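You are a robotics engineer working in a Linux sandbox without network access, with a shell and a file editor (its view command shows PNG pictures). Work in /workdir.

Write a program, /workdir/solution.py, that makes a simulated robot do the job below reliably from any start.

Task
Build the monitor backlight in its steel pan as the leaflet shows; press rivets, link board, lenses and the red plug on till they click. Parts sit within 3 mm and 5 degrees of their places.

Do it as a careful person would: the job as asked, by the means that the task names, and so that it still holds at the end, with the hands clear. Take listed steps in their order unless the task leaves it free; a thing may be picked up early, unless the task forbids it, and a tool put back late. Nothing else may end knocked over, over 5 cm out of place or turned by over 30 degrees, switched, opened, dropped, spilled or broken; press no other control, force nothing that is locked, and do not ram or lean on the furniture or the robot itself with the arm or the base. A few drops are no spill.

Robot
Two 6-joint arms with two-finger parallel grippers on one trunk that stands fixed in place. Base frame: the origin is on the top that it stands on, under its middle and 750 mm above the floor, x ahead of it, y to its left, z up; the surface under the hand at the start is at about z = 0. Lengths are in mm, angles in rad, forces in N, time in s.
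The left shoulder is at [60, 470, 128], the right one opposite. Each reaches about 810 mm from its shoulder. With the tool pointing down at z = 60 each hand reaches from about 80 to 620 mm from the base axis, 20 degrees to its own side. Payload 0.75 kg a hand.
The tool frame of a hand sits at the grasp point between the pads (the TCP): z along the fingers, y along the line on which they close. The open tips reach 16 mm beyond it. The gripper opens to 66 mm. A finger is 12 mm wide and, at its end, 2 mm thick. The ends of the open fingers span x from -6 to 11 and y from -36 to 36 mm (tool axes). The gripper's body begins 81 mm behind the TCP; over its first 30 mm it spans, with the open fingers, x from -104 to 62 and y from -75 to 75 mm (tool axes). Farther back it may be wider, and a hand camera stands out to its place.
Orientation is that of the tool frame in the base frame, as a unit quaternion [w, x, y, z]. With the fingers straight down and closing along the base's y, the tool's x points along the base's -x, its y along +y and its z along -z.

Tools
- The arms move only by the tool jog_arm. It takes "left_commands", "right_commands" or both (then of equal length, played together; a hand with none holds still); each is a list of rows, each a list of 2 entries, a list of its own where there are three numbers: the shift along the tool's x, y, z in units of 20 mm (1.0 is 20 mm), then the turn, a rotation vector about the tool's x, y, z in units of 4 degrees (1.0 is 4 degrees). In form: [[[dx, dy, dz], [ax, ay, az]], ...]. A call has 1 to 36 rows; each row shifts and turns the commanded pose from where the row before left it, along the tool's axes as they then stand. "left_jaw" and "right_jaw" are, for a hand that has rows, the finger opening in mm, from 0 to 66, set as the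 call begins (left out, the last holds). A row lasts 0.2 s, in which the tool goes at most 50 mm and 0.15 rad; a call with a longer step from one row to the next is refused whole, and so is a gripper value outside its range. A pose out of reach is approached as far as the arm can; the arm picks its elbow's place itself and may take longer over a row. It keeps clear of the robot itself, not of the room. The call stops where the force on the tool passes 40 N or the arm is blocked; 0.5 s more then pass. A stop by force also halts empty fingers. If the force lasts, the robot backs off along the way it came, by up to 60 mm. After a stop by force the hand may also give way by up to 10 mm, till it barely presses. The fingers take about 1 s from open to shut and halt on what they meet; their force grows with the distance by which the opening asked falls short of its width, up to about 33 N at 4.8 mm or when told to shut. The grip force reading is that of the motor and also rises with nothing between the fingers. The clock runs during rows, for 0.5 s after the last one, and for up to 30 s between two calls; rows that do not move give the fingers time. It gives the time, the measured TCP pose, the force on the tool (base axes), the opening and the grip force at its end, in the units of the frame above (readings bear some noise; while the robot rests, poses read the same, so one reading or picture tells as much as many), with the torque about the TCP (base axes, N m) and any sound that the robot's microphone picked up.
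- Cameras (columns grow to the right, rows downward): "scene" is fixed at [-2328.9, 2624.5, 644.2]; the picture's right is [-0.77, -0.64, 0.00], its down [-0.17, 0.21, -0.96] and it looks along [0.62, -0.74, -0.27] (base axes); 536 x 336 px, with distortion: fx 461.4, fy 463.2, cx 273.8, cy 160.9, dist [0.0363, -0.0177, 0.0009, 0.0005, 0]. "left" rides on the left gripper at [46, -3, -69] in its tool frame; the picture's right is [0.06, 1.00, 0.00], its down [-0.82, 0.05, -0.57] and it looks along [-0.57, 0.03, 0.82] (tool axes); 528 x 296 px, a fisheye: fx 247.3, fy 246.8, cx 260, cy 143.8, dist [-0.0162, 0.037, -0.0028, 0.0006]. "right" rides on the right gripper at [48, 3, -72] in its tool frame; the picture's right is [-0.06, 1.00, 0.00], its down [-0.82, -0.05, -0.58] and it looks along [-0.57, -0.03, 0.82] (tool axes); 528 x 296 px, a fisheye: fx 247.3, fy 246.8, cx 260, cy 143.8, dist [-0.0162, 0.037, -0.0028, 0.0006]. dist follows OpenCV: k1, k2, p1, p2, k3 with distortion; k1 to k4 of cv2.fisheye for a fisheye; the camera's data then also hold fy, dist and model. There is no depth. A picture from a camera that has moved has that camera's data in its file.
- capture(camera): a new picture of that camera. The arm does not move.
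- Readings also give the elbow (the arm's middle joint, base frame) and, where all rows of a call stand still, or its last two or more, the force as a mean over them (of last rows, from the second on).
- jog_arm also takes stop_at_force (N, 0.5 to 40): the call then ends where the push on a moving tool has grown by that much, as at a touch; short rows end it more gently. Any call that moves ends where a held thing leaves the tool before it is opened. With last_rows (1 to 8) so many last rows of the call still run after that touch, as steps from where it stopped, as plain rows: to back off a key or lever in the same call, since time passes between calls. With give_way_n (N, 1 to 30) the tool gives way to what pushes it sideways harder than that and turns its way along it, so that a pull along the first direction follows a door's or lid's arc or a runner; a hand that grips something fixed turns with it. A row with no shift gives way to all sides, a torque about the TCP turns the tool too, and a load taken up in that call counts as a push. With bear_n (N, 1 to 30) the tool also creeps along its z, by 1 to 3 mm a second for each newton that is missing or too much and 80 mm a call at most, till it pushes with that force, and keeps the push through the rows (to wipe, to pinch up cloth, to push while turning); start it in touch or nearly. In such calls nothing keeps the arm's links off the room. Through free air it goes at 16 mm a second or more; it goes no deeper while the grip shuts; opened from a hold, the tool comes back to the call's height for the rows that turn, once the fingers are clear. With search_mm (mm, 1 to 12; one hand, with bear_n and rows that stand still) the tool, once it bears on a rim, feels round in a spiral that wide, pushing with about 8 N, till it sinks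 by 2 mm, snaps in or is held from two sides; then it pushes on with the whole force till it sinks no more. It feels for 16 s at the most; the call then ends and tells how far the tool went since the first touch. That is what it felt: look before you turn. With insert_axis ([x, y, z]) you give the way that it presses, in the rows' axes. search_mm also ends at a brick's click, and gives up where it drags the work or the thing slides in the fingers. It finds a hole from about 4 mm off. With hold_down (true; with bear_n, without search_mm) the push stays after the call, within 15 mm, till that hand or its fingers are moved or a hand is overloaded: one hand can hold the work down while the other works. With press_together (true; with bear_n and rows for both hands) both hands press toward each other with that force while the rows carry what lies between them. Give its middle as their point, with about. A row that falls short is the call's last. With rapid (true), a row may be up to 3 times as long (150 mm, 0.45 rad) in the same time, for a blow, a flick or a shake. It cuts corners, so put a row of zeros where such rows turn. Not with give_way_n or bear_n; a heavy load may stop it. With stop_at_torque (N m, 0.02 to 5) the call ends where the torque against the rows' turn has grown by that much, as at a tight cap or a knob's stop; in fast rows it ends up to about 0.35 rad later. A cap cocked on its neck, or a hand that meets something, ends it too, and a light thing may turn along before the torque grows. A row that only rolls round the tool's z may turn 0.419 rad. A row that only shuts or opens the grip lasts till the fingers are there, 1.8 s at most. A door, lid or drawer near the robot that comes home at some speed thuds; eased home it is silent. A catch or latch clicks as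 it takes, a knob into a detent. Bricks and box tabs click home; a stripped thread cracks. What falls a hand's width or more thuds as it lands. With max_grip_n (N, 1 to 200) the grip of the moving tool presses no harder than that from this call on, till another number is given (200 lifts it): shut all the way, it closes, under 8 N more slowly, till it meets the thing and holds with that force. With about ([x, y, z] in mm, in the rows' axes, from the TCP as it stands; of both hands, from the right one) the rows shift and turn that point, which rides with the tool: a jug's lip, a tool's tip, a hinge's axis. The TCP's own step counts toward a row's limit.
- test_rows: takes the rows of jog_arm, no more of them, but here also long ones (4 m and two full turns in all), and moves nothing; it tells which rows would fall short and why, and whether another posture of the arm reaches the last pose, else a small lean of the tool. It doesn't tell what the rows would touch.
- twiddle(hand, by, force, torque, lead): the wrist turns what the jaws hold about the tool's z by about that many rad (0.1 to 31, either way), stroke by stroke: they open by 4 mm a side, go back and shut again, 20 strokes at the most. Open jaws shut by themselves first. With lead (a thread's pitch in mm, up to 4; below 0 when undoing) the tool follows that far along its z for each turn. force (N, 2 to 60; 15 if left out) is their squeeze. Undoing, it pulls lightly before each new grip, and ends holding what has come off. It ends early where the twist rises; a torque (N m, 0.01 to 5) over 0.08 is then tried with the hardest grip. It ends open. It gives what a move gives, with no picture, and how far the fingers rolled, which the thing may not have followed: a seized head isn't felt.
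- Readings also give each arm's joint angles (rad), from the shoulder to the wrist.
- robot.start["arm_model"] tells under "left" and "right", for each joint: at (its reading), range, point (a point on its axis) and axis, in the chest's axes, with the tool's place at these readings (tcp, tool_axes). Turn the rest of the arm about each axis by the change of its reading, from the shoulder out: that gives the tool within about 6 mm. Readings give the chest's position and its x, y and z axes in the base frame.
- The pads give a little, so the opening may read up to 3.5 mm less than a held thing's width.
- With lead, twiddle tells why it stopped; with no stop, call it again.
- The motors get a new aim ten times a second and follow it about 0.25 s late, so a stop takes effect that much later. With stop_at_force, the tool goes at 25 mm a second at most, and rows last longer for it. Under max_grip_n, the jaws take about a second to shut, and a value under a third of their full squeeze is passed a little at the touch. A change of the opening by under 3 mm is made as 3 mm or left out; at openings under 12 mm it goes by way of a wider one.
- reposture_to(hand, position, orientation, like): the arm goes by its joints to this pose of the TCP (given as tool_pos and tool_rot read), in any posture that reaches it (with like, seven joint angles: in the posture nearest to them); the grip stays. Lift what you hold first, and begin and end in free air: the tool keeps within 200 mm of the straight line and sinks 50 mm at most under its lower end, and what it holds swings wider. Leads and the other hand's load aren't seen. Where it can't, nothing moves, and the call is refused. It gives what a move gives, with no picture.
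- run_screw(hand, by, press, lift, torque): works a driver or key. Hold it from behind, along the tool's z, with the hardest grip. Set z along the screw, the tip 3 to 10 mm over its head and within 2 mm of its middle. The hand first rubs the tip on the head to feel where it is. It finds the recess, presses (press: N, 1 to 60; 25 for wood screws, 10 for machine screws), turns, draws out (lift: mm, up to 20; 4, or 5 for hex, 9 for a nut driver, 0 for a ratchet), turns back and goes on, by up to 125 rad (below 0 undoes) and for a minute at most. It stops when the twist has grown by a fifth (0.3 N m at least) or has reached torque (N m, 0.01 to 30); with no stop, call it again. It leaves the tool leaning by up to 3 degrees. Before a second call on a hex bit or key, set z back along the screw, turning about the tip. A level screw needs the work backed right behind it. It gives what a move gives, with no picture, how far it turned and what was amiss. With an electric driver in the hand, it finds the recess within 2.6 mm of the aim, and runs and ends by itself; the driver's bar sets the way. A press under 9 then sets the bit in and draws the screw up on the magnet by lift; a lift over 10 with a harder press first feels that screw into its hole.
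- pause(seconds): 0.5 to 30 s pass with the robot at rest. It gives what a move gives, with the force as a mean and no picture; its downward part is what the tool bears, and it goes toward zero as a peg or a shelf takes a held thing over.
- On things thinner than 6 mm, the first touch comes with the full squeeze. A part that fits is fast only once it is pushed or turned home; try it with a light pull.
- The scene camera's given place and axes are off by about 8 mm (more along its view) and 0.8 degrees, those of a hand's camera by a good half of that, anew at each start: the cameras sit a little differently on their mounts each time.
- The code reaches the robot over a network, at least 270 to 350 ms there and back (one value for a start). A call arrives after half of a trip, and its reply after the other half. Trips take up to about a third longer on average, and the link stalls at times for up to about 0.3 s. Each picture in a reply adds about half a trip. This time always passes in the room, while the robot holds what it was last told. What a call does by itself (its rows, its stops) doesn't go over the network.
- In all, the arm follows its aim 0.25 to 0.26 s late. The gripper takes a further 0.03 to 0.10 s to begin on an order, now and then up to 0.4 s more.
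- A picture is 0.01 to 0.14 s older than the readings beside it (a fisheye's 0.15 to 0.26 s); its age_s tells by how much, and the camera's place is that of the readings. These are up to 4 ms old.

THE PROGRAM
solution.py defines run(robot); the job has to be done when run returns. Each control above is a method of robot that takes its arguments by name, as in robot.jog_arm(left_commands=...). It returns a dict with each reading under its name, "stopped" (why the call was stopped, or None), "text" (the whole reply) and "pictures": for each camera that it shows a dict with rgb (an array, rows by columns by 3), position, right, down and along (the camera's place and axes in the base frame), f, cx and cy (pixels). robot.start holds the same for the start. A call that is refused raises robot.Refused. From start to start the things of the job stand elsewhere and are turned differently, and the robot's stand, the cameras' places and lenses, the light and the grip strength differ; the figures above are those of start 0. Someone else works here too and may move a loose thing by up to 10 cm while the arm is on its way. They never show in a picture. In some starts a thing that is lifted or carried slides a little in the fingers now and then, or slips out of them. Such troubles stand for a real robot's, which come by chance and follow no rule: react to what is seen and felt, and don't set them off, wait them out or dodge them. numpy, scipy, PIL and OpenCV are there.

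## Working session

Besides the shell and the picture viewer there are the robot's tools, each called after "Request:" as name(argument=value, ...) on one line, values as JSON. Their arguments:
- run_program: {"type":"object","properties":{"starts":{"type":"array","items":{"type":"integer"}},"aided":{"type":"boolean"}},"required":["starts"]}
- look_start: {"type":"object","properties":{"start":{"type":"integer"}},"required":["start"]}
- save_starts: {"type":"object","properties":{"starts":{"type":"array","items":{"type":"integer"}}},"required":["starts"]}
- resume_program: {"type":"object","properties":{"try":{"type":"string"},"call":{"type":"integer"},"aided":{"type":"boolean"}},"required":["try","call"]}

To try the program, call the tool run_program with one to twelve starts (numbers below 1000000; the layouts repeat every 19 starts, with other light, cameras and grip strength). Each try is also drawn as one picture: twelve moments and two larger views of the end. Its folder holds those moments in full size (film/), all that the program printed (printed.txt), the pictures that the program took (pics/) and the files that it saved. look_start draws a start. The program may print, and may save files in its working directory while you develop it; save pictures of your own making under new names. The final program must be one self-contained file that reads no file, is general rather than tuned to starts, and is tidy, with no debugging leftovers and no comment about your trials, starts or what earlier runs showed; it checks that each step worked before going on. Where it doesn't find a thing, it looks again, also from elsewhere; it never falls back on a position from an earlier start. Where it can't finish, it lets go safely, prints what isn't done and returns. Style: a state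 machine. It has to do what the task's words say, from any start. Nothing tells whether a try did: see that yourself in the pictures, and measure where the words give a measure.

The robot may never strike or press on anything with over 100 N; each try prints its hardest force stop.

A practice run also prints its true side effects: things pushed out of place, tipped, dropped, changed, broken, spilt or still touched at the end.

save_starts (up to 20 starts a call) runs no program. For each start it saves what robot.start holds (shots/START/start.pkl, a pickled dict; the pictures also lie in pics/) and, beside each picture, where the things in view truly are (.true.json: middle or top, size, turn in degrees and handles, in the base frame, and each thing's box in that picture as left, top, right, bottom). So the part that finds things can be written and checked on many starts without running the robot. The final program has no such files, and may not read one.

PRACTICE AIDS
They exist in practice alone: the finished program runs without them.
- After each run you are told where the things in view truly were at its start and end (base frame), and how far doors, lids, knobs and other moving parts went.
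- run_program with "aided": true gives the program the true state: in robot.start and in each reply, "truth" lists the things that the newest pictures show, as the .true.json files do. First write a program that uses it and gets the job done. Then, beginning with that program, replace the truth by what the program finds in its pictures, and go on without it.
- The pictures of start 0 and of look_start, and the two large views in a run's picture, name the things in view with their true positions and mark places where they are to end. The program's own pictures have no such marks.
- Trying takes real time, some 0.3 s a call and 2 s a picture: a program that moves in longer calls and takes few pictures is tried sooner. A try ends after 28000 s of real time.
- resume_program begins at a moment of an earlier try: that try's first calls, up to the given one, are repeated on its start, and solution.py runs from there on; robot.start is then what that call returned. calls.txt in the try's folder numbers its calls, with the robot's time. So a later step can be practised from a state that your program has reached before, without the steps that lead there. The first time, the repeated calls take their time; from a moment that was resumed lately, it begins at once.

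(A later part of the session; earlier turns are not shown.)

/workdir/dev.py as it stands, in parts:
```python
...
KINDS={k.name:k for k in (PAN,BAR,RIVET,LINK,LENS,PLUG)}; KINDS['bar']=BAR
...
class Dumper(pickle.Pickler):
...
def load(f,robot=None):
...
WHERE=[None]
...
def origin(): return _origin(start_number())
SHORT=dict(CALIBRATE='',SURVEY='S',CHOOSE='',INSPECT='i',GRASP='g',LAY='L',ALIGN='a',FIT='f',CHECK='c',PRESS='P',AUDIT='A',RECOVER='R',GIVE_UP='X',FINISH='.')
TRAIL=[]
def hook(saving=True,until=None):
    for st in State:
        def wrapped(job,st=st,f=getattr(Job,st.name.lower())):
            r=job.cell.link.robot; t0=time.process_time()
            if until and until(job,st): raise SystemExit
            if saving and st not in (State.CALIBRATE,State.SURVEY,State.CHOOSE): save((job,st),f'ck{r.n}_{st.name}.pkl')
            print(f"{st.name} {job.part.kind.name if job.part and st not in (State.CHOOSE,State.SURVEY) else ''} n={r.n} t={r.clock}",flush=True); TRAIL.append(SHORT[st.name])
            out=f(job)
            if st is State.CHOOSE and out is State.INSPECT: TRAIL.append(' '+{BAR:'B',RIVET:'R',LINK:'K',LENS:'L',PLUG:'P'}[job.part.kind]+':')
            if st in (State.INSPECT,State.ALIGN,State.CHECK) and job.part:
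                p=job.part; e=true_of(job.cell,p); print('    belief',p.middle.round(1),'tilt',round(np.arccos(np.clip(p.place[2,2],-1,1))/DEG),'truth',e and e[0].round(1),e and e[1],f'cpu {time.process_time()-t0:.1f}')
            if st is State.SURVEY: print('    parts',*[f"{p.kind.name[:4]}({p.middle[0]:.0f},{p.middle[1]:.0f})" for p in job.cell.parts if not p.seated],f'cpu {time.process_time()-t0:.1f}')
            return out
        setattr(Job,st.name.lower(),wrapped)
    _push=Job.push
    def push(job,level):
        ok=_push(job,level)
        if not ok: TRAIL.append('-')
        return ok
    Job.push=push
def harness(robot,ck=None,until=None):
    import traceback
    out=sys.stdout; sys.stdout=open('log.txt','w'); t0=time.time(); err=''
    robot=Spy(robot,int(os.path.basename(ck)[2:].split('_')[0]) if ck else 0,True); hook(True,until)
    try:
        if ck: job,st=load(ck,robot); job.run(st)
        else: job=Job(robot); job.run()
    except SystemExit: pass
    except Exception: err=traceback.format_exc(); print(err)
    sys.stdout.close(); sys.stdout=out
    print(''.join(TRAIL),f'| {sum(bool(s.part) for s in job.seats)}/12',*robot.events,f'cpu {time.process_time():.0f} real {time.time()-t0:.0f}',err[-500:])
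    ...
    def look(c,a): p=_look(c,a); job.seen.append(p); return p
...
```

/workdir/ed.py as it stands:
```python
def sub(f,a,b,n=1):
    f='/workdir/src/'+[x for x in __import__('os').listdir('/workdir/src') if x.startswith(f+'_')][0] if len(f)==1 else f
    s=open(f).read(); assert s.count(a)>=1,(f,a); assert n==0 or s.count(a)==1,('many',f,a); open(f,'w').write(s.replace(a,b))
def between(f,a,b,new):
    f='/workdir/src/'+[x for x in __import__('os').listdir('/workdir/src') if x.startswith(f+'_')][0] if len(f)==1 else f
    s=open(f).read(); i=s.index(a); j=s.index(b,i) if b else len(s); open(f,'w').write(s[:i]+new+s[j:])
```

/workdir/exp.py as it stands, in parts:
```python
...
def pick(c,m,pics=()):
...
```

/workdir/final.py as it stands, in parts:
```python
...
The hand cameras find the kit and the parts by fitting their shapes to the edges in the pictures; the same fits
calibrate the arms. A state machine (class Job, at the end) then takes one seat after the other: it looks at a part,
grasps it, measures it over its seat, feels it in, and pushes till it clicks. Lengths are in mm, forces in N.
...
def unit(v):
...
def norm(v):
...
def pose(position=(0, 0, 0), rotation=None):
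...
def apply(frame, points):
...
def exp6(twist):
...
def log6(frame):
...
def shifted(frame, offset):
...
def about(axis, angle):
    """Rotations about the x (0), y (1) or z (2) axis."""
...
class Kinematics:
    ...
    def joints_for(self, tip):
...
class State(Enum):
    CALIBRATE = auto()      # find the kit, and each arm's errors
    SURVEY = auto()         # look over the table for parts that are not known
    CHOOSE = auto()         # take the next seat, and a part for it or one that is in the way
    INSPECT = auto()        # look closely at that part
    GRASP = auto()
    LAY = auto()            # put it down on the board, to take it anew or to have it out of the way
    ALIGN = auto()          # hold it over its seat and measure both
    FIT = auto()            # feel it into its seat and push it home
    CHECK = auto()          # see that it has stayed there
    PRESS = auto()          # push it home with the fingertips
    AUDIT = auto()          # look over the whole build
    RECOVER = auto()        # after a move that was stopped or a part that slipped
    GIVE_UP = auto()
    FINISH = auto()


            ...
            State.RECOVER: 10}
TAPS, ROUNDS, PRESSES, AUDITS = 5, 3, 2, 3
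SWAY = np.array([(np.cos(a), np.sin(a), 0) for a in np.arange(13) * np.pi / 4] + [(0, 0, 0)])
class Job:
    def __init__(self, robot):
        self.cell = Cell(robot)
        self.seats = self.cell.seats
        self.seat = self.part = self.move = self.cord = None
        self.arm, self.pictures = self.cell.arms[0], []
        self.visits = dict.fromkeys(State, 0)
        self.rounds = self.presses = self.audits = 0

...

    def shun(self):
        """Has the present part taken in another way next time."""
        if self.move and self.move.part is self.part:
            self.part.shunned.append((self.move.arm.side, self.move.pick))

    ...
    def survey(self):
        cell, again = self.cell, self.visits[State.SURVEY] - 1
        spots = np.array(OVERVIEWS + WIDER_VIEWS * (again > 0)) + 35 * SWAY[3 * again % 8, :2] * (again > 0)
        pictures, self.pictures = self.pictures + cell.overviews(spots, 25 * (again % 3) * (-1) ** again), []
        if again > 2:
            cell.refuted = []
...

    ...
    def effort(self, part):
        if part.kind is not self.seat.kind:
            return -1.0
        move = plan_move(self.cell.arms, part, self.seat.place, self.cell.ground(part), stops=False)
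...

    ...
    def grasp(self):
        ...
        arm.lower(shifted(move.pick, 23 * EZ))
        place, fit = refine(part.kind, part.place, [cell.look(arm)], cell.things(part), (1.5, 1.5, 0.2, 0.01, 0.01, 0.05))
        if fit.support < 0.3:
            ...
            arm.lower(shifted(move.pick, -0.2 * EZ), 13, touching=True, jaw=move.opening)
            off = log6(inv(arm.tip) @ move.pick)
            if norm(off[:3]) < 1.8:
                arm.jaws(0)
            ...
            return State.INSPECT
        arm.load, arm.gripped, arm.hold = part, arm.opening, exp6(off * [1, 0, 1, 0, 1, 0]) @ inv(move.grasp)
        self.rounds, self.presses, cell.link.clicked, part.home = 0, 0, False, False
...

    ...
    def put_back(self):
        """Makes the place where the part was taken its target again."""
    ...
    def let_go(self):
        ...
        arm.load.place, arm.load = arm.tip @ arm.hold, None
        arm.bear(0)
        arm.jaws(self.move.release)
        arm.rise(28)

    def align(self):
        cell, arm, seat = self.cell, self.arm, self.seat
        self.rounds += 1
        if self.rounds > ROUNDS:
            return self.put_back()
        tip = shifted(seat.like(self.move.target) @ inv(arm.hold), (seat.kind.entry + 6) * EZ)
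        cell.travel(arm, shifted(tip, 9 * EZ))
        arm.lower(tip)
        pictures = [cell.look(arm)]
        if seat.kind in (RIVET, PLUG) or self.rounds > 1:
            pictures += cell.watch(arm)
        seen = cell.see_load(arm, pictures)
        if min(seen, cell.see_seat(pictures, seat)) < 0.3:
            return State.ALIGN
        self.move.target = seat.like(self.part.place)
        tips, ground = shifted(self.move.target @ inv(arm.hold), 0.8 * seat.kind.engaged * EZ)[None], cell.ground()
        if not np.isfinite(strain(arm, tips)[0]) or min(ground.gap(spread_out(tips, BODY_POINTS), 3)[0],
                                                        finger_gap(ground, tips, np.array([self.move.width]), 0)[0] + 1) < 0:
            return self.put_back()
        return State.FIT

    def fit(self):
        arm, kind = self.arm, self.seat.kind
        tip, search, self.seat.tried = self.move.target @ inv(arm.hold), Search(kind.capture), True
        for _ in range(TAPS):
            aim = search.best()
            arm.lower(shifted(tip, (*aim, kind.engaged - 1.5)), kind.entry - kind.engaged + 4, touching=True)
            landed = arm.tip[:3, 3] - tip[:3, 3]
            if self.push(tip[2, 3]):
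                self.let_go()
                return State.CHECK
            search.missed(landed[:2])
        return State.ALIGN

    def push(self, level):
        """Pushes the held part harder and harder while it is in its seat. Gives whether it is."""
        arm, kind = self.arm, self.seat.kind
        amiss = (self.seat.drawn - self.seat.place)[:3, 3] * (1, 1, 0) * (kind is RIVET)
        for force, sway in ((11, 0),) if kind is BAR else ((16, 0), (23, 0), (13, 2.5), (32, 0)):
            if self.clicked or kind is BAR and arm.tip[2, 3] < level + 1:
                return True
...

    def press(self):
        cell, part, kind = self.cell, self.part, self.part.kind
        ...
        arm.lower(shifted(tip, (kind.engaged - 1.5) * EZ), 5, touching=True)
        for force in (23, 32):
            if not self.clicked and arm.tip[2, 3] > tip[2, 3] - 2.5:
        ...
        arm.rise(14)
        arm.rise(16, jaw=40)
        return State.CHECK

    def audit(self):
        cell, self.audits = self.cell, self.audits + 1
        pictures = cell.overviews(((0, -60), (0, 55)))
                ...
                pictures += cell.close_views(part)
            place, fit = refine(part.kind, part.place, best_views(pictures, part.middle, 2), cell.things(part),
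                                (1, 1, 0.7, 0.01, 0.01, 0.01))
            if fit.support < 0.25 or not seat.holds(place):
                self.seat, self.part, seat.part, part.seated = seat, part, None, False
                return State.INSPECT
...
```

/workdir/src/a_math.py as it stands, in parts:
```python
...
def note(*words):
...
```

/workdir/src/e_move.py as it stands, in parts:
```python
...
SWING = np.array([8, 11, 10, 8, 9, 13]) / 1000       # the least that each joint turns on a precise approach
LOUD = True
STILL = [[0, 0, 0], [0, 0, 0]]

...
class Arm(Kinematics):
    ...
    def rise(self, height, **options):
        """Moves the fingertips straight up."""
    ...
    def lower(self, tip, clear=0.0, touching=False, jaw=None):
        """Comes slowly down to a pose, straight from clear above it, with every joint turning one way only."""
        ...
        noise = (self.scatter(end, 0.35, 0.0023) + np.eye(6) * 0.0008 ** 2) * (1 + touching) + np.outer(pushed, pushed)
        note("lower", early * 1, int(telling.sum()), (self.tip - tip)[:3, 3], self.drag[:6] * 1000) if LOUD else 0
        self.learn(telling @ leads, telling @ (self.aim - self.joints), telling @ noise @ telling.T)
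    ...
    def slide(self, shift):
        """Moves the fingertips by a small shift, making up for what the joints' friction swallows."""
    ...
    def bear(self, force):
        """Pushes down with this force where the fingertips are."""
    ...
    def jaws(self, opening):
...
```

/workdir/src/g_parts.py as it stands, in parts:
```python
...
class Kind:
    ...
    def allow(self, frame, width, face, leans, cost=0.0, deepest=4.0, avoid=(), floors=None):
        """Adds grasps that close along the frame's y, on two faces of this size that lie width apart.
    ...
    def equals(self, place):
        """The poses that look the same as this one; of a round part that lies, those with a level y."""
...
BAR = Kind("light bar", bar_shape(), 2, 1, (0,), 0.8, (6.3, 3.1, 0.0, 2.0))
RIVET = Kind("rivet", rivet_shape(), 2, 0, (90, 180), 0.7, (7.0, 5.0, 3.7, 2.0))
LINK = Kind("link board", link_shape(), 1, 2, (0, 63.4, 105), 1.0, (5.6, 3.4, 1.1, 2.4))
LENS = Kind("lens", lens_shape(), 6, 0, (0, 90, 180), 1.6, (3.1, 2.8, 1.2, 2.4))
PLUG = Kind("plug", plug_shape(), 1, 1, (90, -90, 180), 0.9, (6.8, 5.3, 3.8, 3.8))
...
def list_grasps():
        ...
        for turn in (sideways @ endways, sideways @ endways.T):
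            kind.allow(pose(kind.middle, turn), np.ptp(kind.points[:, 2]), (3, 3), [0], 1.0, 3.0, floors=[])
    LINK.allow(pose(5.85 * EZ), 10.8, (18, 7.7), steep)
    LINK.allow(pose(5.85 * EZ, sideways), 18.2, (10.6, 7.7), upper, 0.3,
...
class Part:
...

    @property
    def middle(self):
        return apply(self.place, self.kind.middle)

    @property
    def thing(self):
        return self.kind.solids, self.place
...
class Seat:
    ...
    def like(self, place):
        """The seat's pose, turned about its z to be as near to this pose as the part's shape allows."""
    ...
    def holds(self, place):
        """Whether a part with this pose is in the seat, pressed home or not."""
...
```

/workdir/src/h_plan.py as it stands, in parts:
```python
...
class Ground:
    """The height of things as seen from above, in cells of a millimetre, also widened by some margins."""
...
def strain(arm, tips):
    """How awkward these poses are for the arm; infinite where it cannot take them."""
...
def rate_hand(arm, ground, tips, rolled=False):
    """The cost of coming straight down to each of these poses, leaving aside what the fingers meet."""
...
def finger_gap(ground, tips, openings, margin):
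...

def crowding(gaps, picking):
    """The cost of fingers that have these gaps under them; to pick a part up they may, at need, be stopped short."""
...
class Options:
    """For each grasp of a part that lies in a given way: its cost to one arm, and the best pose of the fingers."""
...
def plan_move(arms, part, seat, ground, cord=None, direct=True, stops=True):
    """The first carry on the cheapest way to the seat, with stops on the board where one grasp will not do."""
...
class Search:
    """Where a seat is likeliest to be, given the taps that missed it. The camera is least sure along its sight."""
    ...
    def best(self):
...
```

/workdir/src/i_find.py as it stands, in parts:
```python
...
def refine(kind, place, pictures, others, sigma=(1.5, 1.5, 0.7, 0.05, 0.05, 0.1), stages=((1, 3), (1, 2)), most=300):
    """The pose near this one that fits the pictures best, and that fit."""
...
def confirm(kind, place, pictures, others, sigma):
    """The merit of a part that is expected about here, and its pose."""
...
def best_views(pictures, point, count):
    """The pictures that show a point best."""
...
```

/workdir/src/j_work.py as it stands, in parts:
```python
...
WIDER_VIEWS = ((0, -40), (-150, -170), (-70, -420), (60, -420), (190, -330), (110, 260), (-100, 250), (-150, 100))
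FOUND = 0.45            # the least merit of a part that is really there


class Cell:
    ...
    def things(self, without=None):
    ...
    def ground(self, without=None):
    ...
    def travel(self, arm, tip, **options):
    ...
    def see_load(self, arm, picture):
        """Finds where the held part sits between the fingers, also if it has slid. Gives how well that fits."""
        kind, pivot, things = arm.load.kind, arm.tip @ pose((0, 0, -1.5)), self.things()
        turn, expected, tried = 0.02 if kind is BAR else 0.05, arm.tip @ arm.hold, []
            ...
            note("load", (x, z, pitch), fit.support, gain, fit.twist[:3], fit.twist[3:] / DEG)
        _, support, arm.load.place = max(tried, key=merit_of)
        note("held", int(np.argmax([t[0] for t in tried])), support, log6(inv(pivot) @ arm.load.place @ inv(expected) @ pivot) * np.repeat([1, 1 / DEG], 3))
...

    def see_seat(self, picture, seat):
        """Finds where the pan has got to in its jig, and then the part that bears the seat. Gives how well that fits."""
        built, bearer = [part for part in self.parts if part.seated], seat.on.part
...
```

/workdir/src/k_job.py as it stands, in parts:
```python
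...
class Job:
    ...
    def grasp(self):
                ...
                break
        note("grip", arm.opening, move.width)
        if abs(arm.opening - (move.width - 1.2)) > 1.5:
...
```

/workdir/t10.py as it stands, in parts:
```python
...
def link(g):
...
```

```bash
cd /workdir && cat src/d_arm.py src/f_cell.py
```

```text
from c_shapes import *
# ---------------------------------------------------------------- one arm: geometry and its errors

UPPER_ARM, FOREARM, WRIST = np.array([59.55, 0, 300.0]), 300.0, 199.7
TOOL = rot(EY * np.pi / 2)
TIP = pose((3.4, 0, 15.5))              # between the fingers' ends, seen from the TCP
FOCUS = pose((0, 0, 100))               # ahead of a camera, where its errors are measured
READING_COVER = np.diag(np.array([0.15, 0.15, 0.15, 0.0012, 0.0012, 0.0012]) ** 2)
JOINT_LOW = np.array([-3.0, -1.7, 0.42, -2.9, 0.2, -3.0])
JOINT_HIGH = np.array([3.0, 1.18, 3.0, 2.9, 2.15, 3.0])


class Kinematics:
    """Joint angles to fingertips in the kit's frame, with the errors that pictures have revealed."""

    def __init__(self, side):
        self.side, self.sign = side, -1.0 if side == "left" else 1.0
        self.shoulder = np.array([60, -470 * self.sign, 128])
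        self.offsets, self.base = np.zeros(6), np.eye(4)
        along = unit([-0.579, -0.0345 * self.sign, 0.8147])
        across = unit(np.cross(along, np.cross([-0.0602 * self.sign, 0.998, 0], along)))
        self.camera = self.mount = pose((48, 0, -88), np.c_[across, np.cross(along, across), along])
        self.mount_weight = np.diag(1 / np.array([6, 6, 6, 0.01, 0.01, 0.01]) ** 2)
        self.sightings, self.cover = [], np.eye(18)

    def chain(self, q):
        """The joints' axes, a point on each, and the TCP, all in the base frame."""
        s = self.sign
        first = about(2, s * q[0])
        second = first @ about(1, q[1])
        third = second @ about(1, q[2] - np.pi / 2)
        fourth = third @ about(0, s * q[3])
        fifth = fourth @ about(1, q[4])
        elbow = self.shoulder + second @ UPPER_ARM
        wrist = elbow + third[:, 0] * FOREARM
        axes = np.array([s * EZ, first[:, 1], first[:, 1], s * third[:, 0], fourth[:, 1], s * fifth[:, 0]])
        points = np.array([self.shoulder, self.shoulder, elbow, wrist, wrist, wrist])
        return axes, points, pose(wrist + fifth[:, 0] * WRIST, fifth @ about(0, s * q[5]) @ TOOL)

    def solve(self, tcp):
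        """The joint angles for TCP poses in the base frame; the arm is stretched where one is too far."""
        to = tcp[..., :3, 3] - tcp[..., :3, 2] * WRIST - self.shoulder
        upper, skew, span = norm(UPPER_ARM), np.arctan2(UPPER_ARM[0], UPPER_ARM[2]), np.linalg.norm(to, axis=-1)
        lift = np.arccos(np.clip((upper ** 2 + span ** 2 - FOREARM ** 2) / (2 * upper * span), -1, 1))
        fold = np.arccos(np.clip((upper ** 2 + FOREARM ** 2 - span ** 2) / (2 * upper * FOREARM), -1, 1))
        turn = np.arctan2(to[..., 1], to[..., 0])
        shoulder = np.arctan2(np.hypot(to[..., 0], to[..., 1]), to[..., 2]) - lift - skew
        elbow = np.pi - fold + skew
        rest = about(1, np.pi / 2 - shoulder - elbow) @ about(2, -turn) @ tcp[..., :3, :3] @ TOOL.T
        return np.stack([self.sign * turn, shoulder, elbow,
                         self.sign * np.arctan2(rest[..., 1, 0], -rest[..., 2, 0]),
                         np.arccos(np.clip(rest[..., 0, 0], -1, 1)),
                         self.sign * np.arctan2(rest[..., 0, 1], rest[..., 0, 2])], -1)

    def tip_at(self, q):
        return self.base @ self.chain(q + self.offsets)[2] @ TIP

    def joints_for(self, tip):
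        return self.solve(inv(self.base) @ tip @ inv(TIP)) - self.offsets

    def slopes(self, q, point):
        """How a point that rides on the hand shifts, and how the hand turns, with each joint."""
        axes, points, _ = self.chain(q + self.offsets)
        axes = axes @ self.base[:3, :3].T
        return np.r_[np.cross(axes, point - apply(self.base, points)).T, axes.T]

    def view_slopes(self, q):
        """The camera's focus and how it moves with the joints' offsets, the base and the camera's mount."""
        focus = self.tip_at(q) @ self.camera @ FOCUS
        base = np.eye(6)
        base[:3, 3:] = np.cross(np.eye(3), focus[:3, 3]).T
        return focus, np.c_[np.kron(np.eye(2), focus[:3, :3].T) @ np.c_[self.slopes(q, focus[:3, 3]), base], np.eye(6)]

    def calibrate(self, rounds=1):
        """Fits the errors to the sightings: (joint angles, the focus as seen, that pose's covariance)."""
        prior = np.diag(1 / np.r_[0.01, 0.02, 0.02, 0.04, 0.04, 0.06, 500, 500, 3, 0.005, 0.005, 1, np.ones(6)] ** 2)
        prior[12:, 12:] = self.mount_weight
        for _ in range(rounds):
            state = np.r_[self.offsets, 0, 0, self.base[2, 3], rotvec(self.base)[:2], 0,
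                          log6(inv(self.mount @ FOCUS) @ self.camera @ FOCUS)]
            information, pull = prior.copy(), -prior @ state
            rows = []
            for q, seen, cover in self.sightings:
                focus, slopes = self.view_slopes(q)
                rows.append((slopes, log6(inv(focus) @ seen), np.linalg.inv(cover + READING_COVER)))
            misses = np.array([miss @ weight @ miss for _, miss, weight in rows])
            for (slopes, miss, weight), trust in zip(rows, 1 / (1 + misses / max(15, 2 * np.median(misses)))):
                information += trust * slopes.T @ weight @ slopes
                pull += trust * slopes.T @ weight @ miss
            self.cover = np.linalg.inv(information)
            step = self.cover @ pull
            self.offsets = self.offsets + step[:6]
            self.base = exp6(step[6:12]) @ self.base
            self.camera = self.camera @ FOCUS @ exp6(step[12:]) @ inv(FOCUS)
        return misses
from e_move import *
# ---------------------------------------------------------------- finding the kit


def plan_view(things, half, step):
    """Seen from above: 1 where these things are light, -1 where they are dark."""
    xs, ys = (np.arange(-n, n + 1, step) for n in half)
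    eye = np.array([0, 0, 3000.0])
    points = np.stack(np.broadcast_arrays(xs[:, None], ys, 10.0), -1)
    paint = cast(eye, unit(points.reshape(-1, 3) - eye), things)[2].reshape(points.shape[:2])
    return np.where(PAINT_YUV[paint, 0] > 100, 1.0, -1.0).astype(np.float32)


def guess_kit(pictures, things, step=5.0):
    """Lays the pictures on the table and finds the kit's pattern there. Gives the base's pose in the kit."""
    xs, ys = np.arange(-100, 900, step), np.arange(-750, 750, step)
    points = np.stack(np.broadcast_arrays(xs[:, None], ys, 10.0), -1)
    total, count = np.zeros(points.shape[:2], np.float32), np.zeros(points.shape[:2], np.float32)
    for picture in pictures:
        eye, pixels = picture.frame[:3, 3], picture.project(points)
        rays = unit(points - eye)
        free = cast(eye, rays.reshape(-1, 3), picture.riders())[0].reshape(count.shape) == 0
        seen = picture.inside(pixels) & free & (rays[..., 2] < -0.55)
        light = picture.sample(pixels)[..., 0]
        if seen.any():
            total += seen * np.tanh(4 * np.log((light + 1) / (0.55 * np.percentile(light[seen], 92))))
            count += seen
    total /= np.maximum(count, 1)
    pattern = np.pad(plan_view(things, (180, 350), step), ((35, 35), (8, 8)))
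    middle, best = (np.array(pattern.shape[::-1]) - 1) / 2, (-np.inf, None)
    for turn in np.arange(-40, 41, 4.0):
        turned = cv2.warpAffine(pattern, cv2.getRotationMatrix2D(tuple(middle), turn, 1), pattern.shape[::-1])
        _, score, _, (column, row) = cv2.minMaxLoc(cv2.matchTemplate(total, turned, cv2.TM_CCORR))
        if score > best[0]:
            best = score, pose((xs[row] + middle[1] * step, ys[column] + middle[0] * step, 0), about(2, turn * DEG))
    return inv(best[1])


def fit_camera(picture, things, sigma, stages, most=600):
    """Corrects the picture's pose so that the things fall where they are seen."""
    fit = Fit([picture], things, [], picture.frame @ FOCUS, sigma, stages, spacing=4, most=most)
    picture.frame = inv(fit.motion) @ picture.frame
    return fit


def search_camera(picture, things, guesses, sigma):
    """Like fit_camera, from several rough guesses."""
    tried = []
    for guess in guesses:
        picture.frame = guess
        tried.append((fit_camera(picture, things, sigma, ((6, 5), (3, 5), (2, 4), (1, 3), (1, 2))), picture.frame))
    fit, picture.frame = max(tried, key=lambda entry: entry[0].support)
    return fit


def fit_mount(arm, pictures):
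    """Finds the camera's place on the hand, and its blur, from the open fingers' outlines."""
    lightest = copy.copy(pictures[0])
    lightest.rgb, lightest.own = np.max([p.rgb for p in pictures], 0), []
    lightest.tint(1)
    guesses = [arm.mount @ pose(d) for d in np.r_[[(0, 0, 0)], 7 * np.eye(3), -7 * np.eye(3), [12 * EZ, -12 * EZ]]]
    fit = search_camera(lightest, fingers(arm.opening), guesses, (7, 7, 9, 0.004, 0.004, 0.004))
    fit = fit_camera(lightest, fingers(arm.opening), (3, 3, 3, 0.01, 0.01, 0.01), ((1, 2), (1, 2)))
    if fit.support > 0.4:
        arm.camera = arm.mount = lightest.frame
        arm.mount_weight = np.linalg.inv(2 * fit.cover + np.diag([0.4, 0.4, 1.5, 0.003, 0.003, 0.003]) ** 2)
    return fit.support


def fit_blur(pictures, things):
    blurs, misfits = np.array([0.6, 0.75, 0.9, 1.1, 1.3, 1.55, 1.8]), []
    for blur in blurs:
        for picture in pictures:
            picture.blur = blur
        misfits.append(np.mean(np.log(np.hstack([Profiles(p, things, [], 1, 6, 200).misfit.min(1) for p in pictures]))))
    return float(blurs[np.argmin(misfits)])


def place_picture(arm, picture):
    """Gives a picture the pose that the arm's readings say, and the fingers that are in its way."""
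    picture.frame = arm.tip_at(picture.joints) @ arm.camera
    picture.own = [(solids, inv(arm.camera) @ place) for solids, place in fingers(picture.opening)]


def fit_arm(arm, pictures, things):
    """Calibrates an arm from its first pictures. Gives how many of them agree."""
    arm.base, arm.offsets, arm.sightings = np.eye(4), np.zeros(6), []
    for picture in pictures:
        place_picture(arm, picture)
    arm.base = guess_kit(pictures, things)
    for rough in (True, True, False):
        arm.sightings = []
        for picture in pictures:
            place_picture(arm, picture)
            picture.balance(things)
            turns = np.r_[[(0, 0, 0)], 3 * DEG * np.eye(3)[:2], -3 * DEG * np.eye(3)[:2]] if rough else [(0, 0, 0)]
            fit = search_camera(picture, things, [picture.frame @ pose(rotation=rot(t)) for t in turns],
                                (15, 15, 15, 0.06, 0.06, 0.06) if rough else (3, 3, 3, 0.01, 0.01, 0.01))
            if fit.support > 0.4:
                arm.sightings.append((picture.joints, picture.frame @ FOCUS, 2 * fit.cover))
        if not arm.sightings:
            return 0
        misses = arm.calibrate(8)
    return int(np.sum(misses < 40))
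```

```bash
cd /workdir && cat > e1.py <<'EOF'
from ed import *
sub('k','''    FIT = auto()            # feel it into its seat and push it home
''','''    FIT = auto()            # feel it into its seat
    PUSH = auto()           # push it home
''')
between('k','TAPS, ROUNDS','class Job','''TAPS, ROUNDS, PRESSES, AUDITS = 7, 4, 2, 3


''')
sub('k','self.rounds = self.presses = self.audits = 0','self.rounds = self.presses = self.audits = self.progress = 0')
sub('k','''    def shun(self):''','''    @property
    def height(self):
        """How high the held part is above its target."""
        return (self.arm.tip @ self.arm.hold - self.move.target)[2, 3]

    def shun(self):''')
sub('k','''+ 35 * SWAY[3 * again % 8, :2] * (again > 0)''','''+ 35 * about(2, 2.4 * again)[:2, 0] * (again > 0)''')
sub('k','''        if part.kind is not self.seat.kind:
            if not part.in_pan:''','''        if not self.seat.on.part:
            return State.CHOOSE
        if part.kind is not self.seat.kind:
            if not part.in_pan:''')
between('k','        place, fit = refine(part.kind, part.place, [cell.look(arm)], cell.things(part), (1.5','        note("grip"','''        merit, place = confirm(part.kind, part.place, [cell.look(arm)], cell.things(part), (1.5, 1.5, 0.2, 0.01, 0.01, 0.05))
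        if merit < GLIMPSED:
            self.shun()
            return State.INSPECT
        part.place, move.pick = place, place @ inv(part.place) @ move.pick
        for leeway in (1.8, 1.8, 4.5):
            arm.lower(shifted(move.pick, -0.2 * EZ), 13, touching=True, jaw=move.opening)
            note("at", arm.tip[:3, 3] - move.pick[:3, 3])
            if norm((arm.tip - move.pick)[:3, 3]) < leeway:
                arm.jaws(0)
                break
''')
sub('k','''        arm.load, arm.gripped, arm.hold = part,''','''        off = log6(inv(arm.tip) @ move.pick)
        arm.load, arm.gripped, arm.hold = part,''')
between('k','    def align(self):','    def press(self):','''    def align(self):
        cell, arm, seat = self.cell, self.arm, self.seat
        self.rounds += 1
        if self.rounds > ROUNDS:
            return self.put_back()
        tip = shifted(self.move.target @ inv(arm.hold), (seat.kind.entry + (6, 9)[self.rounds % 2 == 0]) * EZ)
        cell.travel(arm, shifted(tip, 9 * EZ))
        arm.lower(tip)
        picture = cell.look(arm)
        held, borne = cell.see_load(arm, picture), cell.see_seat(picture, seat)
        if seat.kind is RIVET and (not borne and self.rounds > 1 or norm((seat.drawn - seat.place)[:3, 3]) > 6):
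            seat.on.part.seated, seat.on.part = False, None
            return self.put_back()
        if not (held and borne):
            return State.ALIGN
        for tilt in (0, 3, -3, 6, -6):
            self.move.target = seat.like(self.part.place) @ pose(rotation=rot(arm.hold[1, :3] * tilt * DEG))
            if has_room(arm, cell.ground(), shifted(self.move.target @ inv(arm.hold), 0.8 * seat.kind.engaged * EZ)):
                note("tilt", tilt)
                return State.FIT
        return self.put_back()

    def fit(self):
        arm, kind = self.arm, self.seat.kind
        tip, caught, self.seat.tried = self.move.target @ inv(arm.hold), kind.caught, True
        search = Search(kind.capture, unit((self.move.target - tip @ arm.camera)[:3, 3]))
        for _ in range(TAPS):
            aim = search.best()
            arm.lower(shifted(tip, (*aim, kind.engaged - 1.5)), kind.entry - kind.engaged + 4, touching=True)
            landed = (arm.tip - tip)[:3, 3]
            note("tap", aim, landed)
            if self.height > caught and not self.clicked:
                arm.bear(11 if kind in (BAR, RIVET) else 16)
                note("trial", (arm.tip - tip)[:3, 3], self.clicked)
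            if self.height < caught or self.clicked:
                return State.PUSH
            search.missed(landed[:2])
            caught = max(caught, self.height - 1.8)
        return State.ALIGN

    def push(self):
        arm, kind = self.arm, self.seat.kind
        for leeway in (0.6, 0.3, 0.3) if kind is RIVET else (np.inf,):
            if kind is RIVET:
                self.line_up(leeway)
            for force in (11,) if kind is BAR else (16, 23):
                if not self.clicked and self.height > (1 if kind is BAR else -0.8):
                    arm.bear(force)
                    note("push", force, (arm.tip @ arm.hold - self.move.target)[:3, 3], self.clicked)
            if self.clicked or self.height < kind.firm:
                self.let_go()
                return State.CHECK
        return State.ALIGN

    def line_up(self, leeway):
        """Swings the bar, by the rivet that is in its hole, till that hole is over the pan's."""
        cell, arm, seat, level = self.cell, self.arm, self.seat, self.height + 0.7
        for _ in range(3):
            if self.clicked or self.height < seat.kind.firm or not cell.see_seat(cell.look(arm), seat):
                return
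            amiss = (seat.drawn - seat.place)[0, 3]
            if abs(amiss) < leeway:
                return
            arm.slide((amiss, 0, level - self.height))

    def check(self):
        cell, part = self.cell, self.part
        part.place, part.home = self.seat.like(part.place), self.clicked
        if part.home:
            return self.accept()
        if part.kind is BAR or self.presses >= PRESSES:
            return State.INSPECT
        merit, place = confirm(part.kind, part.place, [cell.look(self.arm)], cell.things(part),
                               (0.7, 0.7, 0.7, 0.01, 0.01, 0.01))
        if merit < FOUND + 0.2 or not self.seat.holds(place):
            return State.INSPECT
        part.place = place
        return State.PRESS

    def accept(self):
        """The part is home in its seat."""
        part, place = self.part, self.seat.like(self.part.place)
        part.place = place @ exp6(log6(inv(place) @ part.place) * [1, 1, 0, 0, 0, 1])
        part.seated, self.seat.part, self.cell.link.clicked = True, part, False
        taken = sum(bool(seat.part) for seat in self.seats)
        if taken > self.progress:
            self.progress, self.visits = taken, dict.fromkeys(State, 0)
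        return State.CHOOSE

''')
between('k','        for force in (23, 32):','        arm.bear(0)\n        arm.rise(14)','''        stands_out = arm.tip[2, 3] - tip[2, 3] > kind.firm + 1.5
        for force in () if stands_out else (23, 32):
            if not self.clicked and arm.tip[2, 3] > tip[2, 3] - 2.5:
                arm.bear(force)
                note("poke", force, arm.tip[:3, 3] - tip[:3, 3], self.clicked)
''')
sub('k','''        arm.rise(16, jaw=40)
        return State.CHECK''','''        arm.rise(16, jaw=40)
        if stands_out:
            self.seat.tried = False
            return State.INSPECT
        return State.CHECK''')
between('k','            place, fit = refine(part.kind, part.place, best_views','                self.seat, self.part, seat.part','''            merit, place = confirm(part.kind, part.place, best_views(pictures, part.middle, 2), cell.things(part),
                                   (1, 1, 0.7, 0.01, 0.01, 0.01))
            note("audit", part.kind.name, merit)
            if merit < GLIMPSED or not seat.holds(place):
''')
sub('j','''FOUND = 0.45            # the least merit of a part that is really there
''','''FOUND = 0.45            # the least merit of a part that is really there
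GLIMPSED = 0.3          # the same for a part that is expected, and may be half hidden
''')
sub('j','''Gives how well that fits."""
        kind, pivot''','''Gives whether it is seen."""
        kind, pivot''')
between('j','        _, support, arm.load.place = max','    def see_seat','''        _, support, place = max(tried, key=merit_of)
        note("held", int(np.argmax([t[0] for t in tried])), support, log6(inv(pivot) @ place @ inv(expected) @ pivot) * np.repeat([1, 1 / DEG], 3))
        if support > 0.3:
            arm.load.place, arm.hold = place, inv(arm.tip) @ place
        return support > 0.3

''')
sub('j','''and then the part that bears the seat. Gives how well that fits."""''','''then the part that bears the seat. Gives whether that is seen."""''')
sub('j','''        return fit.support
''','''        return fit.support > 0.3
''')
sub('h','''def crowding(''','''def has_room(arm, ground, tip):
    """Whether the hand, with its fingers as they are, can take this pose."""
    return bool(np.isfinite(strain(arm, tip[None])[0]) and ground.gap(apply(tip, BODY_POINTS), 3) > 0
                and finger_gap(ground, tip, np.array(arm.opening + 1), 0) > -1)


def crowding(''')
sub('e','LOUD = True\n','')
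sub('e',''' if LOUD else 0''','')
sub('/workdir/dev.py',"FIT='f',","FIT='f',PUSH='u',")
between('/workdir/dev.py','    _push=Job.push','def harness','''    _missed=Search.missed
    def missed(s,o): TRAIL.append('-'); return _missed(s,o)
    Search.missed=missed
''')
EOF
python3 e1.py && python3 -c "
from dev import *
for k in KINDS.values(): print(k.name,len(k.grasps),sorted(set(k.widths.round(1))))
print(BAR.grasps[:,:3,3].round(1).tolist())
" && cd bak/src_029 && python3 -c "
from g_parts import *
for k in (BAR,RIVET,LINK,LENS,PLUG): print(k.name,len(k.grasps))
print(BAR.grasps[:,:3,3].round(1).tolist())"
```

```text
pan 0 []
light bar 24 [np.float64(18.4)]
rivet 38 [np.float64(11.6), np.float64(16.0)]
link board 28 [np.float64(10.8), np.float64(18.2)]
lens 38 [np.float64(10.0), np.float64(16.8)]
plug 126 [np.float64(11.0), np.float64(17.8), np.float64(19.5)]
light bar 24 [np.float64(18.4)]
[[0.0, 19.0, -1.1], [0.0, 18.5, -1.3], [-0.0, 18.0, -1.3], [-0.0, 17.5, -1.3], [-0.0, 17.0, -1.1], [-0.0, 18.0, 0.6], [0.0, -36.0, -1.1], [0.0, -36.5, -1.3], [-0.0, -37.0, -1.3], [-0.0, -37.5, -1.3], [-0.0, -38.0, -1.1], [-0.0, -37.0, 0.6], [0.0, 17.0, -1.1], [0.0, 17.5, -1.3], [-0.0, 18.0, -1.3], [-0.0, 18.5, -1.3], [-0.0, 19.0, -1.1], [-0.0, 18.0, 0.6], [0.0, -38.0, -1.1], [0.0, -37.5, -1.3], [-0.0, -37.0, -1.3], [-0.0, -36.5, -1.3], [-0.0, -36.0, -1.1], [-0.0, -37.0, 0.6]]
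light bar 24
rivet 36
link board 28
lens 36
plug 90
[[0.0, 19.0, -1.1], [0.0, 18.5, -1.3], [0.0, 18.0, -1.3], [0.0, 17.5, -1.3], [0.0, 17.0, -1.1], [0.0, 18.0, 0.6], [-0.0, -36.0, -1.1], [-0.0, -36.5, -1.3], [-0.0, -37.0, -1.3], [-0.0, -37.5, -1.3], [-0.0, -38.0, -1.1], [-0.0, -37.0, 0.6], [-0.0, 17.0, -1.1], [-0.0, 17.5, -1.3], [-0.0, 18.0, -1.3], [-0.0, 18.5, -1.3], [-0.0, 19.0, -1.1], [-0.0, 18.0, 0.6], [0.0, -38.0, -1.1], [0.0, -37.5, -1.3], [0.0, -37.0, -1.3], [0.0, -36.5, -1.3], [0.0, -36.0, -1.1], [0.0, -37.0, 0.6]]
```

```bash
cd /workdir && cat > t70.py <<'EOF'
from dev import *
for f in sys.argv[1:]:
    WHERE[0]=os.path.dirname(f); job,st=load(f,None); c=job.cell; t=time.time()
    m=plan_move(c.arms,job.part,job.seat.place,c.ground(job.part),job.cord)
    print(f,job.part.kind.name,job.part.middle,job.part.place[:3,2],m and (m.arm.side,m.final,m.cost,m.width,m.pick[:3,2],m.pick[:3,3]),time.time()-t)
EOF
ls runs/029_start60/ | grep GRASP | tr '\n' ' '; ls runs/029_start64/ | grep GRASP | tr '\n' ' '; python3 t70.py runs/029_start64/ck112_GRASP.pkl $(ls runs/029_start60/ck*GRASP.pkl | sort -V | sed -n '3,5p')
```

```text
ck109_GRASP.pkl ck139_GRASP.pkl ck365_GRASP.pkl ck369_GRASP.pkl ck373_GRASP.pkl ck377_GRASP.pkl ck381_GRASP.pkl ck385_GRASP.pkl ck389_GRASP.pkl ck393_GRASP.pkl ck397_GRASP.pkl ck401_GRASP.pkl ck405_GRASP.pkl ck409_GRASP.pkl ck50_GRASP.pkl ck77_GRASP.pkl ck112_GRASP.pkl ck116_GRASP.pkl ck152_GRASP.pkl ck156_GRASP.pkl ck160_GRASP.pkl ck164_GRASP.pkl ck168_GRASP.pkl ck172_GRASP.pkl ck176_GRASP.pkl ck180_GRASP.pkl ck184_GRASP.pkl ck188_GRASP.pkl ck192_GRASP.pkl ck196_GRASP.pkl ck200_GRASP.pkl ck204_GRASP.pkl ck208_GRASP.pkl ck212_GRASP.pkl ck216_GRASP.pkl ck220_GRASP.pkl ck224_GRASP.pkl ck228_GRASP.pkl ck232_GRASP.pkl ck236_GRASP.pkl ck240_GRASP.pkl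 ck244_GRASP.pkl ck50_GRASP.pkl ck78_GRASP.pkl runs/029_start64/ck112_GRASP.pkl rivet [ -88.4  -327.81    5.95] [-0.96  0.28 -0.02] ('right', True, np.float64(16.51099649891882), np.float64(11.6), array([ 0.75, -0.22, -0.62]), array([ -91.76, -326.83,    5.87])) 0.3749501705169678
runs/029_start60/ck109_GRASP.pkl light bar [ -0.04 250.06  19.67] [-0.    0.01  1.  ] ('left', True, np.float64(0.18644561125616269), np.float64(18.4), array([ 0.  , -0.01, -1.  ]), array([-18.02, 249.95,  14.07])) 0.03620719909667969
runs/029_start60/ck139_GRASP.pkl rivet [ -41.6  -378.36    5.53] [ 0.08  1.   -0.02] ('right', True, np.float64(2.18297270519951), np.float64(11.6), array([-0.05, -0.66, -0.75]), array([ -41.27, -374.12,    4.81])) 0.046761512756347656
runs/029_start60/ck365_GRASP.pkl rivet [ 78.1  -97.16  12.57] [-0.97 -0.13  0.19] ('right', False, np.float64(23.132629282093408), np.float64(11.6), array([ 0.3 ,  0.26, -0.92]), array([ 76.55, -96.82,  10.8 ])) 0.3795032501220703
```

```bash
cd /workdir && cat > t71.py <<'EOF'
from dev import *
f=sys.argv[1]
WHERE[0]=os.path.dirname(f); job,st=load(f,None); c=job.cell; p=job.part; g=c.ground(p); own=Ground([p.thing],g)
for arm in c.arms:
    o=Options(arm,p.kind,p.place,g,own=own,cord=job.cord)
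    for i in np.argsort(o.costs+p.kind.costs)[:6]:
        w=p.kind.widths[i]; t=o.tips[i]
        print(arm.side,i,w,round(o.costs[i],2),round(p.kind.costs[i],2),t[:3,3],t[:3,2],t[:3,1],finger_gap(g,t,np.array(w),1),[finger_gap(own,t,np.array(w+s),1).round(1) for s in (13,9,6)])
EOF
python3 t71.py runs/029_start64/ck112_GRASP.pkl;  python3 t71.py runs/029_start60/ck365_GRASP.pkl
```

```text
left 0 11.6 inf 0.2 [ -94.63 -325.99    5.79] [-0.96  0.28 -0.02] [0.28 0.96 0.  ] -19.46563818665566 [np.float64(-19.4), np.float64(-19.4), np.float64(-19.4)]
left 1 11.6 inf 0.22 [ -93.65 -326.27    6.17] [-0.95  0.28  0.15] [0.28 0.96 0.  ] -25.83969516071324 [np.float64(-25.8), np.float64(-25.8), np.float64(-25.8)]
left 2 11.6 inf 0.25 [ -93.12 -326.43    6.34] [-0.91  0.27  0.32] [0.28 0.96 0.  ] -31.62720269912517 [np.float64(-31.6), np.float64(-31.6), np.float64(-31.6)]
left 3 11.6 inf 0.28 [ -92.56 -326.59    7.46] [-0.84  0.25  0.48] [0.28 0.96 0.  ] -35.55545492139546 [np.float64(-35.6), np.float64(-35.6), np.float64(-35.6)]
left 4 11.6 inf 0.37 [ -91.76 -326.83    5.87] [-0.75  0.22  0.62] [0.28 0.96 0.  ] -41.10315076790642 [np.float64(-41.1), np.float64(-41.1), np.float64(-41.1)]
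left 5 11.6 inf 0.4 [ -91.04 -327.04    6.53] [-0.63  0.19  0.75] [0.28 0.96 0.  ] -43.17902899204919 [np.float64(-43.2), np.float64(-43.2), np.float64(-43.2)]
right 28 11.6 13.39 0.15 [ -92.01 -325.82    2.52] [-0.07  0.29 -0.96] [0.27 0.93 0.26] -3.27790659886345 [np.float64(-2.0), np.float64(-2.5), np.float64(-2.9)]
right 31 11.6 13.15 0.4 [ -90.96 -326.89    5.26] [-0.54  0.37 -0.75] [0.27 0.93 0.26] -2.805782137813523 [np.float64(-1.5), np.float64(-2.1), np.float64(-2.4)]
right 5 11.6 13.39 0.4 [ -90.96 -326.89    5.26] [-0.54  0.37 -0.75] [-0.27 -0.93 -0.26] -2.805782137813525 [np.float64(-1.5), np.float64(-2.1), np.float64(-2.4)]
right 29 11.6 13.75 0.15 [ -92.47 -325.86    3.12] [-0.24  0.32 -0.92] [0.27 0.93 0.26] -3.4916892064014893 [np.float64(-2.2), np.float64(-2.7), np.float64(-3.1)]
right 8 11.6 13.75 0.15 [ -92.01 -325.82    2.52] [-0.07  0.29 -0.96] [-0.27 -0.93 -0.26] -3.277906598863451 [np.float64(-2.0), np.float64(-2.5), np.float64(-2.9)]
right 30 11.6 13.99 0.18 [ -93.83 -325.66    3.78] [-0.4   0.35 -0.85] [0.27 0.93 0.26] -3.5908559898062298 [np.float64(-2.3), np.float64(-2.8), np.float64(-3.2)]
left 0 11.6 inf 0.2 [ 71.78 -97.98  13.81] [-0.97 -0.13  0.19] [-0.13  0.99  0.  ] -19.67127726024897 [np.float64(-19.7), np.float64(-19.7), np.float64(-19.7)]
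left 1 11.6 inf 0.22 [ 72.85 -97.85  13.96] [-0.93 -0.12  0.36] [-0.13  0.99  0.  ] -25.305843028544572 [np.float64(-25.3), np.float64(-25.3), np.float64(-25.3)]
left 2 11.6 inf 0.25 [ 73.42 -97.77  14.01] [-0.85 -0.11  0.52] [-0.13  0.99  0.  ] -30.048479321970532 [np.float64(-30.0), np.float64(-30.0), np.float64(-30.0)]
left 3 11.6 inf 0.28 [ 74.23 -97.67  14.98] [-0.75 -0.1   0.66] [-0.13  0.99  0.  ] -32.75474804071267 [np.float64(-32.8), np.float64(-32.8), np.float64(-32.8)]
left 4 11.6 inf 0.37 [ 74.7  -97.61  13.24] [-0.62 -0.08  0.78] [-0.13  0.99  0.  ] -38.519147790041316 [np.float64(-45.5), np.float64(-45.5), np.float64(-45.5)]
left 5 11.6 inf 0.4 [ 75.56 -97.49  13.72] [-0.48 -0.06  0.87] [-0.13  0.99  0.  ] -46.16685850333446 [np.float64(-46.2), np.float64(-46.2), np.float64(-46.2)]
right 24 11.6 16.83 0.18 [ 76.55 -96.82  10.8 ] [ 0.3   0.26 -0.92] [-0.08  0.96  0.25] -5.25197331848454 [np.float64(-5.8), np.float64(-6.4), np.float64(-6.0)]
right 0 11.6 inf 0.2 [ 71.78 -97.98  13.81] [-0.97 -0.13  0.19] [-0.13  0.99  0.  ] -19.67127726024897 [np.float64(-19.7), np.float64(-19.7), np.float64(-19.7)]
right 2 11.6 inf 0.25 [ 73.42 -97.77  14.01] [-0.85 -0.11  0.52] [-0.13  0.99  0.  ] -30.048479321970532 [np.float64(-30.0), np.float64(-30.0), np.float64(-30.0)]
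right 1 11.6 inf 0.22 [ 72.85 -97.85  13.96] [-0.93 -0.12  0.36] [-0.13  0.99  0.  ] -25.305843028544572 [np.float64(-25.3), np.float64(-25.3), np.float64(-25.3)]
right 4 11.6 inf 0.37 [ 74.7  -97.61  13.24] [-0.62 -0.08  0.78] [-0.13  0.99  0.  ] -38.519147790041316 [np.float64(-45.5), np.float64(-45.5), np.float64(-45.5)]
right 5 11.6 inf 0.4 [ 75.56 -97.49  13.72] [-0.48 -0.06  0.87] [-0.13  0.99  0.  ] -46.16685850333446 [np.float64(-46.2), np.float64(-46.2), np.float64(-46.2)]
```

```bash
cd /workdir && cat > t72.py <<'EOF'
from dev import *
f=sys.argv[1]
WHERE[0]=os.path.dirname(f); job,st=load(f,None); c=job.cell; p=job.part; g=c.ground(p); own=Ground([p.thing],g); arm=c.arms[1]
print(p.kind.grasps[-2:].round(1), p.kind.costs[-2:])
tips=(p.kind.equals(p.place)[:,None]@p.kind.grasps[-2:]).reshape(-1,4,4)
for t,r in zip(tips,rate_hand(arm,g,tips)):
    if t[2,2]<-.5: print(r,t[:3,3],t[:3,2],t[:3,1],finger_gap(g,t,np.array(16.),1),[finger_gap(own,t,np.array(16.+s),1).round(1) for s in (13,9,6)],arm.joints_for(t))
EOF
python3 t72.py runs/029_start64/ck112_GRASP.pkl
```

```text
[[[-0. -0. -1. -3.]
  [-1.  0.  0.  0.]
  [ 0.  1. -0.  1.]
  [ 0.  0.  0.  1.]]

 [[-0. -0.  1.  3.]
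  [-1.  0. -0. -0.]
  [ 0. -1. -0.  1.]
  [ 0.  0.  0.  1.]]] [1.15 1.15]
0.01722661997642356 [ -88.33 -327.83    2.95] [ 0.02 -0.01 -1.  ] [-0.96  0.28 -0.02] -4.278176823950393 [np.float64(-4.4), np.float64(-4.4), np.float64(-4.3)] [ 0.84 -0.05  2.4  -0.    0.75 -0.38]
0.06306896824089707 [ -88.55 -328.57    3.05] [-0.05 -0.25 -0.97] [-0.96  0.28 -0.02] -3.7307165241735696 [np.float64(-5.6), np.float64(-5.6), np.float64(-5.5)] [ 0.91  0.11  2.23 -0.11  1.01 -0.24]
0.20740104570944035 [ -88.76 -329.27    3.35] [-0.12 -0.49 -0.87] [-0.96  0.28 -0.02] -3.3027231752605695 [np.float64(-5.1), np.float64(-5.1), np.float64(-5.1)] [ 0.96  0.29  2.06 -0.16  1.27 -0.17]
inf [ -88.94 -329.86    3.83] [-0.18 -0.68 -0.71] [-0.96  0.28 -0.02] -4.8976196535799925 [np.float64(-6.2), np.float64(-6.1), np.float64(-5.0)] [ 1.    0.47  1.91 -0.19  1.5  -0.14]
inf [ -87.75 -325.79    3.83] [ 0.21  0.67 -0.71] [ 0.96 -0.28  0.02] 0.09945973740200742 [np.float64(-2.4), np.float64(-0.0), np.float64(0.0)] [ 0.3  -0.11  2.88  1.81  0.61  0.53]
inf [ -87.92 -326.39    3.35] [ 0.16  0.47 -0.87] [ 0.96 -0.28  0.02] -1.4020556711003245 [np.float64(-3.2), np.float64(-1.5), np.float64(-1.5)] [ 0.53 -0.23  2.75  1.09  0.36  1.47]
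inf [ -88.11 -327.08    3.05] [ 0.09  0.24 -0.97] [ 0.96 -0.28  0.02] -2.89518597921223 [np.float64(-3.0), np.float64(-3.0), np.float64(-3.0)] [ 0.7  -0.19  2.6   0.28  0.49  2.39]
0.41970650544152416 [ -88.33 -327.83    2.95] [ 0.02 -0.01 -1.  ] [ 0.96 -0.28  0.02] -4.278176823950393 [np.float64(-4.4), np.float64(-4.4), np.float64(-4.3)] [ 0.82 -0.07  2.43 -0.    0.75  2.75]
0.3955000270262056 [ -88.55 -328.57    3.05] [-0.05 -0.25 -0.97] [ 0.96 -0.28  0.02] -3.647917536358329 [np.float64(-5.6), np.float64(-5.6), np.float64(-5.5)] [ 0.91  0.09  2.25 -0.11  1.01  2.89]
0.557554440616496 [ -88.76 -329.27    3.35] [-0.12 -0.49 -0.87] [ 0.96 -0.28  0.02] -2.9428236120145526 [np.float64(-5.0), np.float64(-4.9), np.float64(-4.9)] [ 0.96  0.26  2.08 -0.16  1.27  2.96]
inf [ -88.94 -329.86    3.83] [-0.18 -0.68 -0.71] [ 0.96 -0.28  0.02] -4.388644810145319 [np.float64(-5.9), np.float64(-4.5), np.float64(-4.5)] [ 0.99  0.45  1.92 -0.19  1.51  3.  ]
inf [ -87.75 -325.79    3.83] [ 0.21  0.67 -0.71] [-0.96  0.28 -0.02] 0.0994597374020092 [np.float64(-2.4), np.float64(-0.0), np.float64(0.0)] [ 0.33 -0.14  2.86  1.79  0.6  -2.55]
inf [ -87.92 -326.39    3.35] [ 0.16  0.47 -0.87] [-0.96  0.28 -0.02] -1.4020556711003227 [np.float64(-3.2), np.float64(-1.5), np.float64(-1.5)] [ 0.55 -0.23  2.74  1.05  0.36 -1.61]
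inf [ -88.11 -327.08    3.05] [ 0.09  0.24 -0.97] [-0.96  0.28 -0.02] -2.895185979212229 [np.float64(-3.0), np.float64(-3.0), np.float64(-3.0)] [ 0.72 -0.18  2.58  0.27  0.49 -0.72]
```

```bash
cd /workdir && python3 - <<'EOF'
from ed import *
sub('g','''            kind.allow(pose(kind.middle, turn), np.ptp(kind.points[:, 2]), (3, 3), [0], 1.0, 3.0, floors=[])
''','''            for side in (-3.5, 0, 3.5):
                kind.allow(pose(kind.middle + side * turn[:, 0], turn), np.ptp(kind.points[:, 2]), (3, 3), [0],
                           1.0 + 0.2 * abs(side), 3.0, floors=[])
''')
EOF
python3 t70.py runs/029_start64/ck112_GRASP.pkl; python3 t71.py runs/029_start64/ck112_GRASP.pkl | grep right
```

```text
runs/029_start64/ck112_GRASP.pkl rivet [ -88.4  -327.81    5.95] [-0.96  0.28 -0.02] ('right', False, np.float64(8.690284698738706), np.float64(16.0), array([-0.05, -0.25, -0.97]), array([ -89.52, -331.81,    3.96])) 0.41769909858703613
right 36 16.0 1.06 1.85 [ -89.52 -331.81    3.96] [-0.05 -0.25 -0.97] [-0.96  0.28 -0.02] 1.9215710416307452 [np.float64(-0.8), np.float64(-0.8), np.float64(1.9)]
right 41 16.0 1.14 1.85 [ -89.52 -331.81    3.96] [-0.05 -0.25 -0.97] [ 0.96 -0.28  0.02] 2.2320672459379054 [np.float64(-0.6), np.float64(2.1), np.float64(2.2)]
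right 28 11.6 13.39 0.15 [ -92.01 -325.82    2.52] [-0.07  0.29 -0.96] [0.27 0.93 0.26] -3.27790659886345 [np.float64(-2.0), np.float64(-2.5), np.float64(-2.9)]
right 31 11.6 13.15 0.4 [ -90.96 -326.89    5.26] [-0.54  0.37 -0.75] [0.27 0.93 0.26] -2.805782137813523 [np.float64(-1.5), np.float64(-2.1), np.float64(-2.4)]
right 5 11.6 13.39 0.4 [ -90.96 -326.89    5.26] [-0.54  0.37 -0.75] [-0.27 -0.93 -0.26] -2.805782137813525 [np.float64(-1.5), np.float64(-2.1), np.float64(-2.4)]
right 29 11.6 13.75 0.15 [ -92.47 -325.86    3.12] [-0.24  0.32 -0.92] [0.27 0.93 0.26] -3.4916892064014893 [np.float64(-2.2), np.float64(-2.7), np.float64(-3.1)]
```

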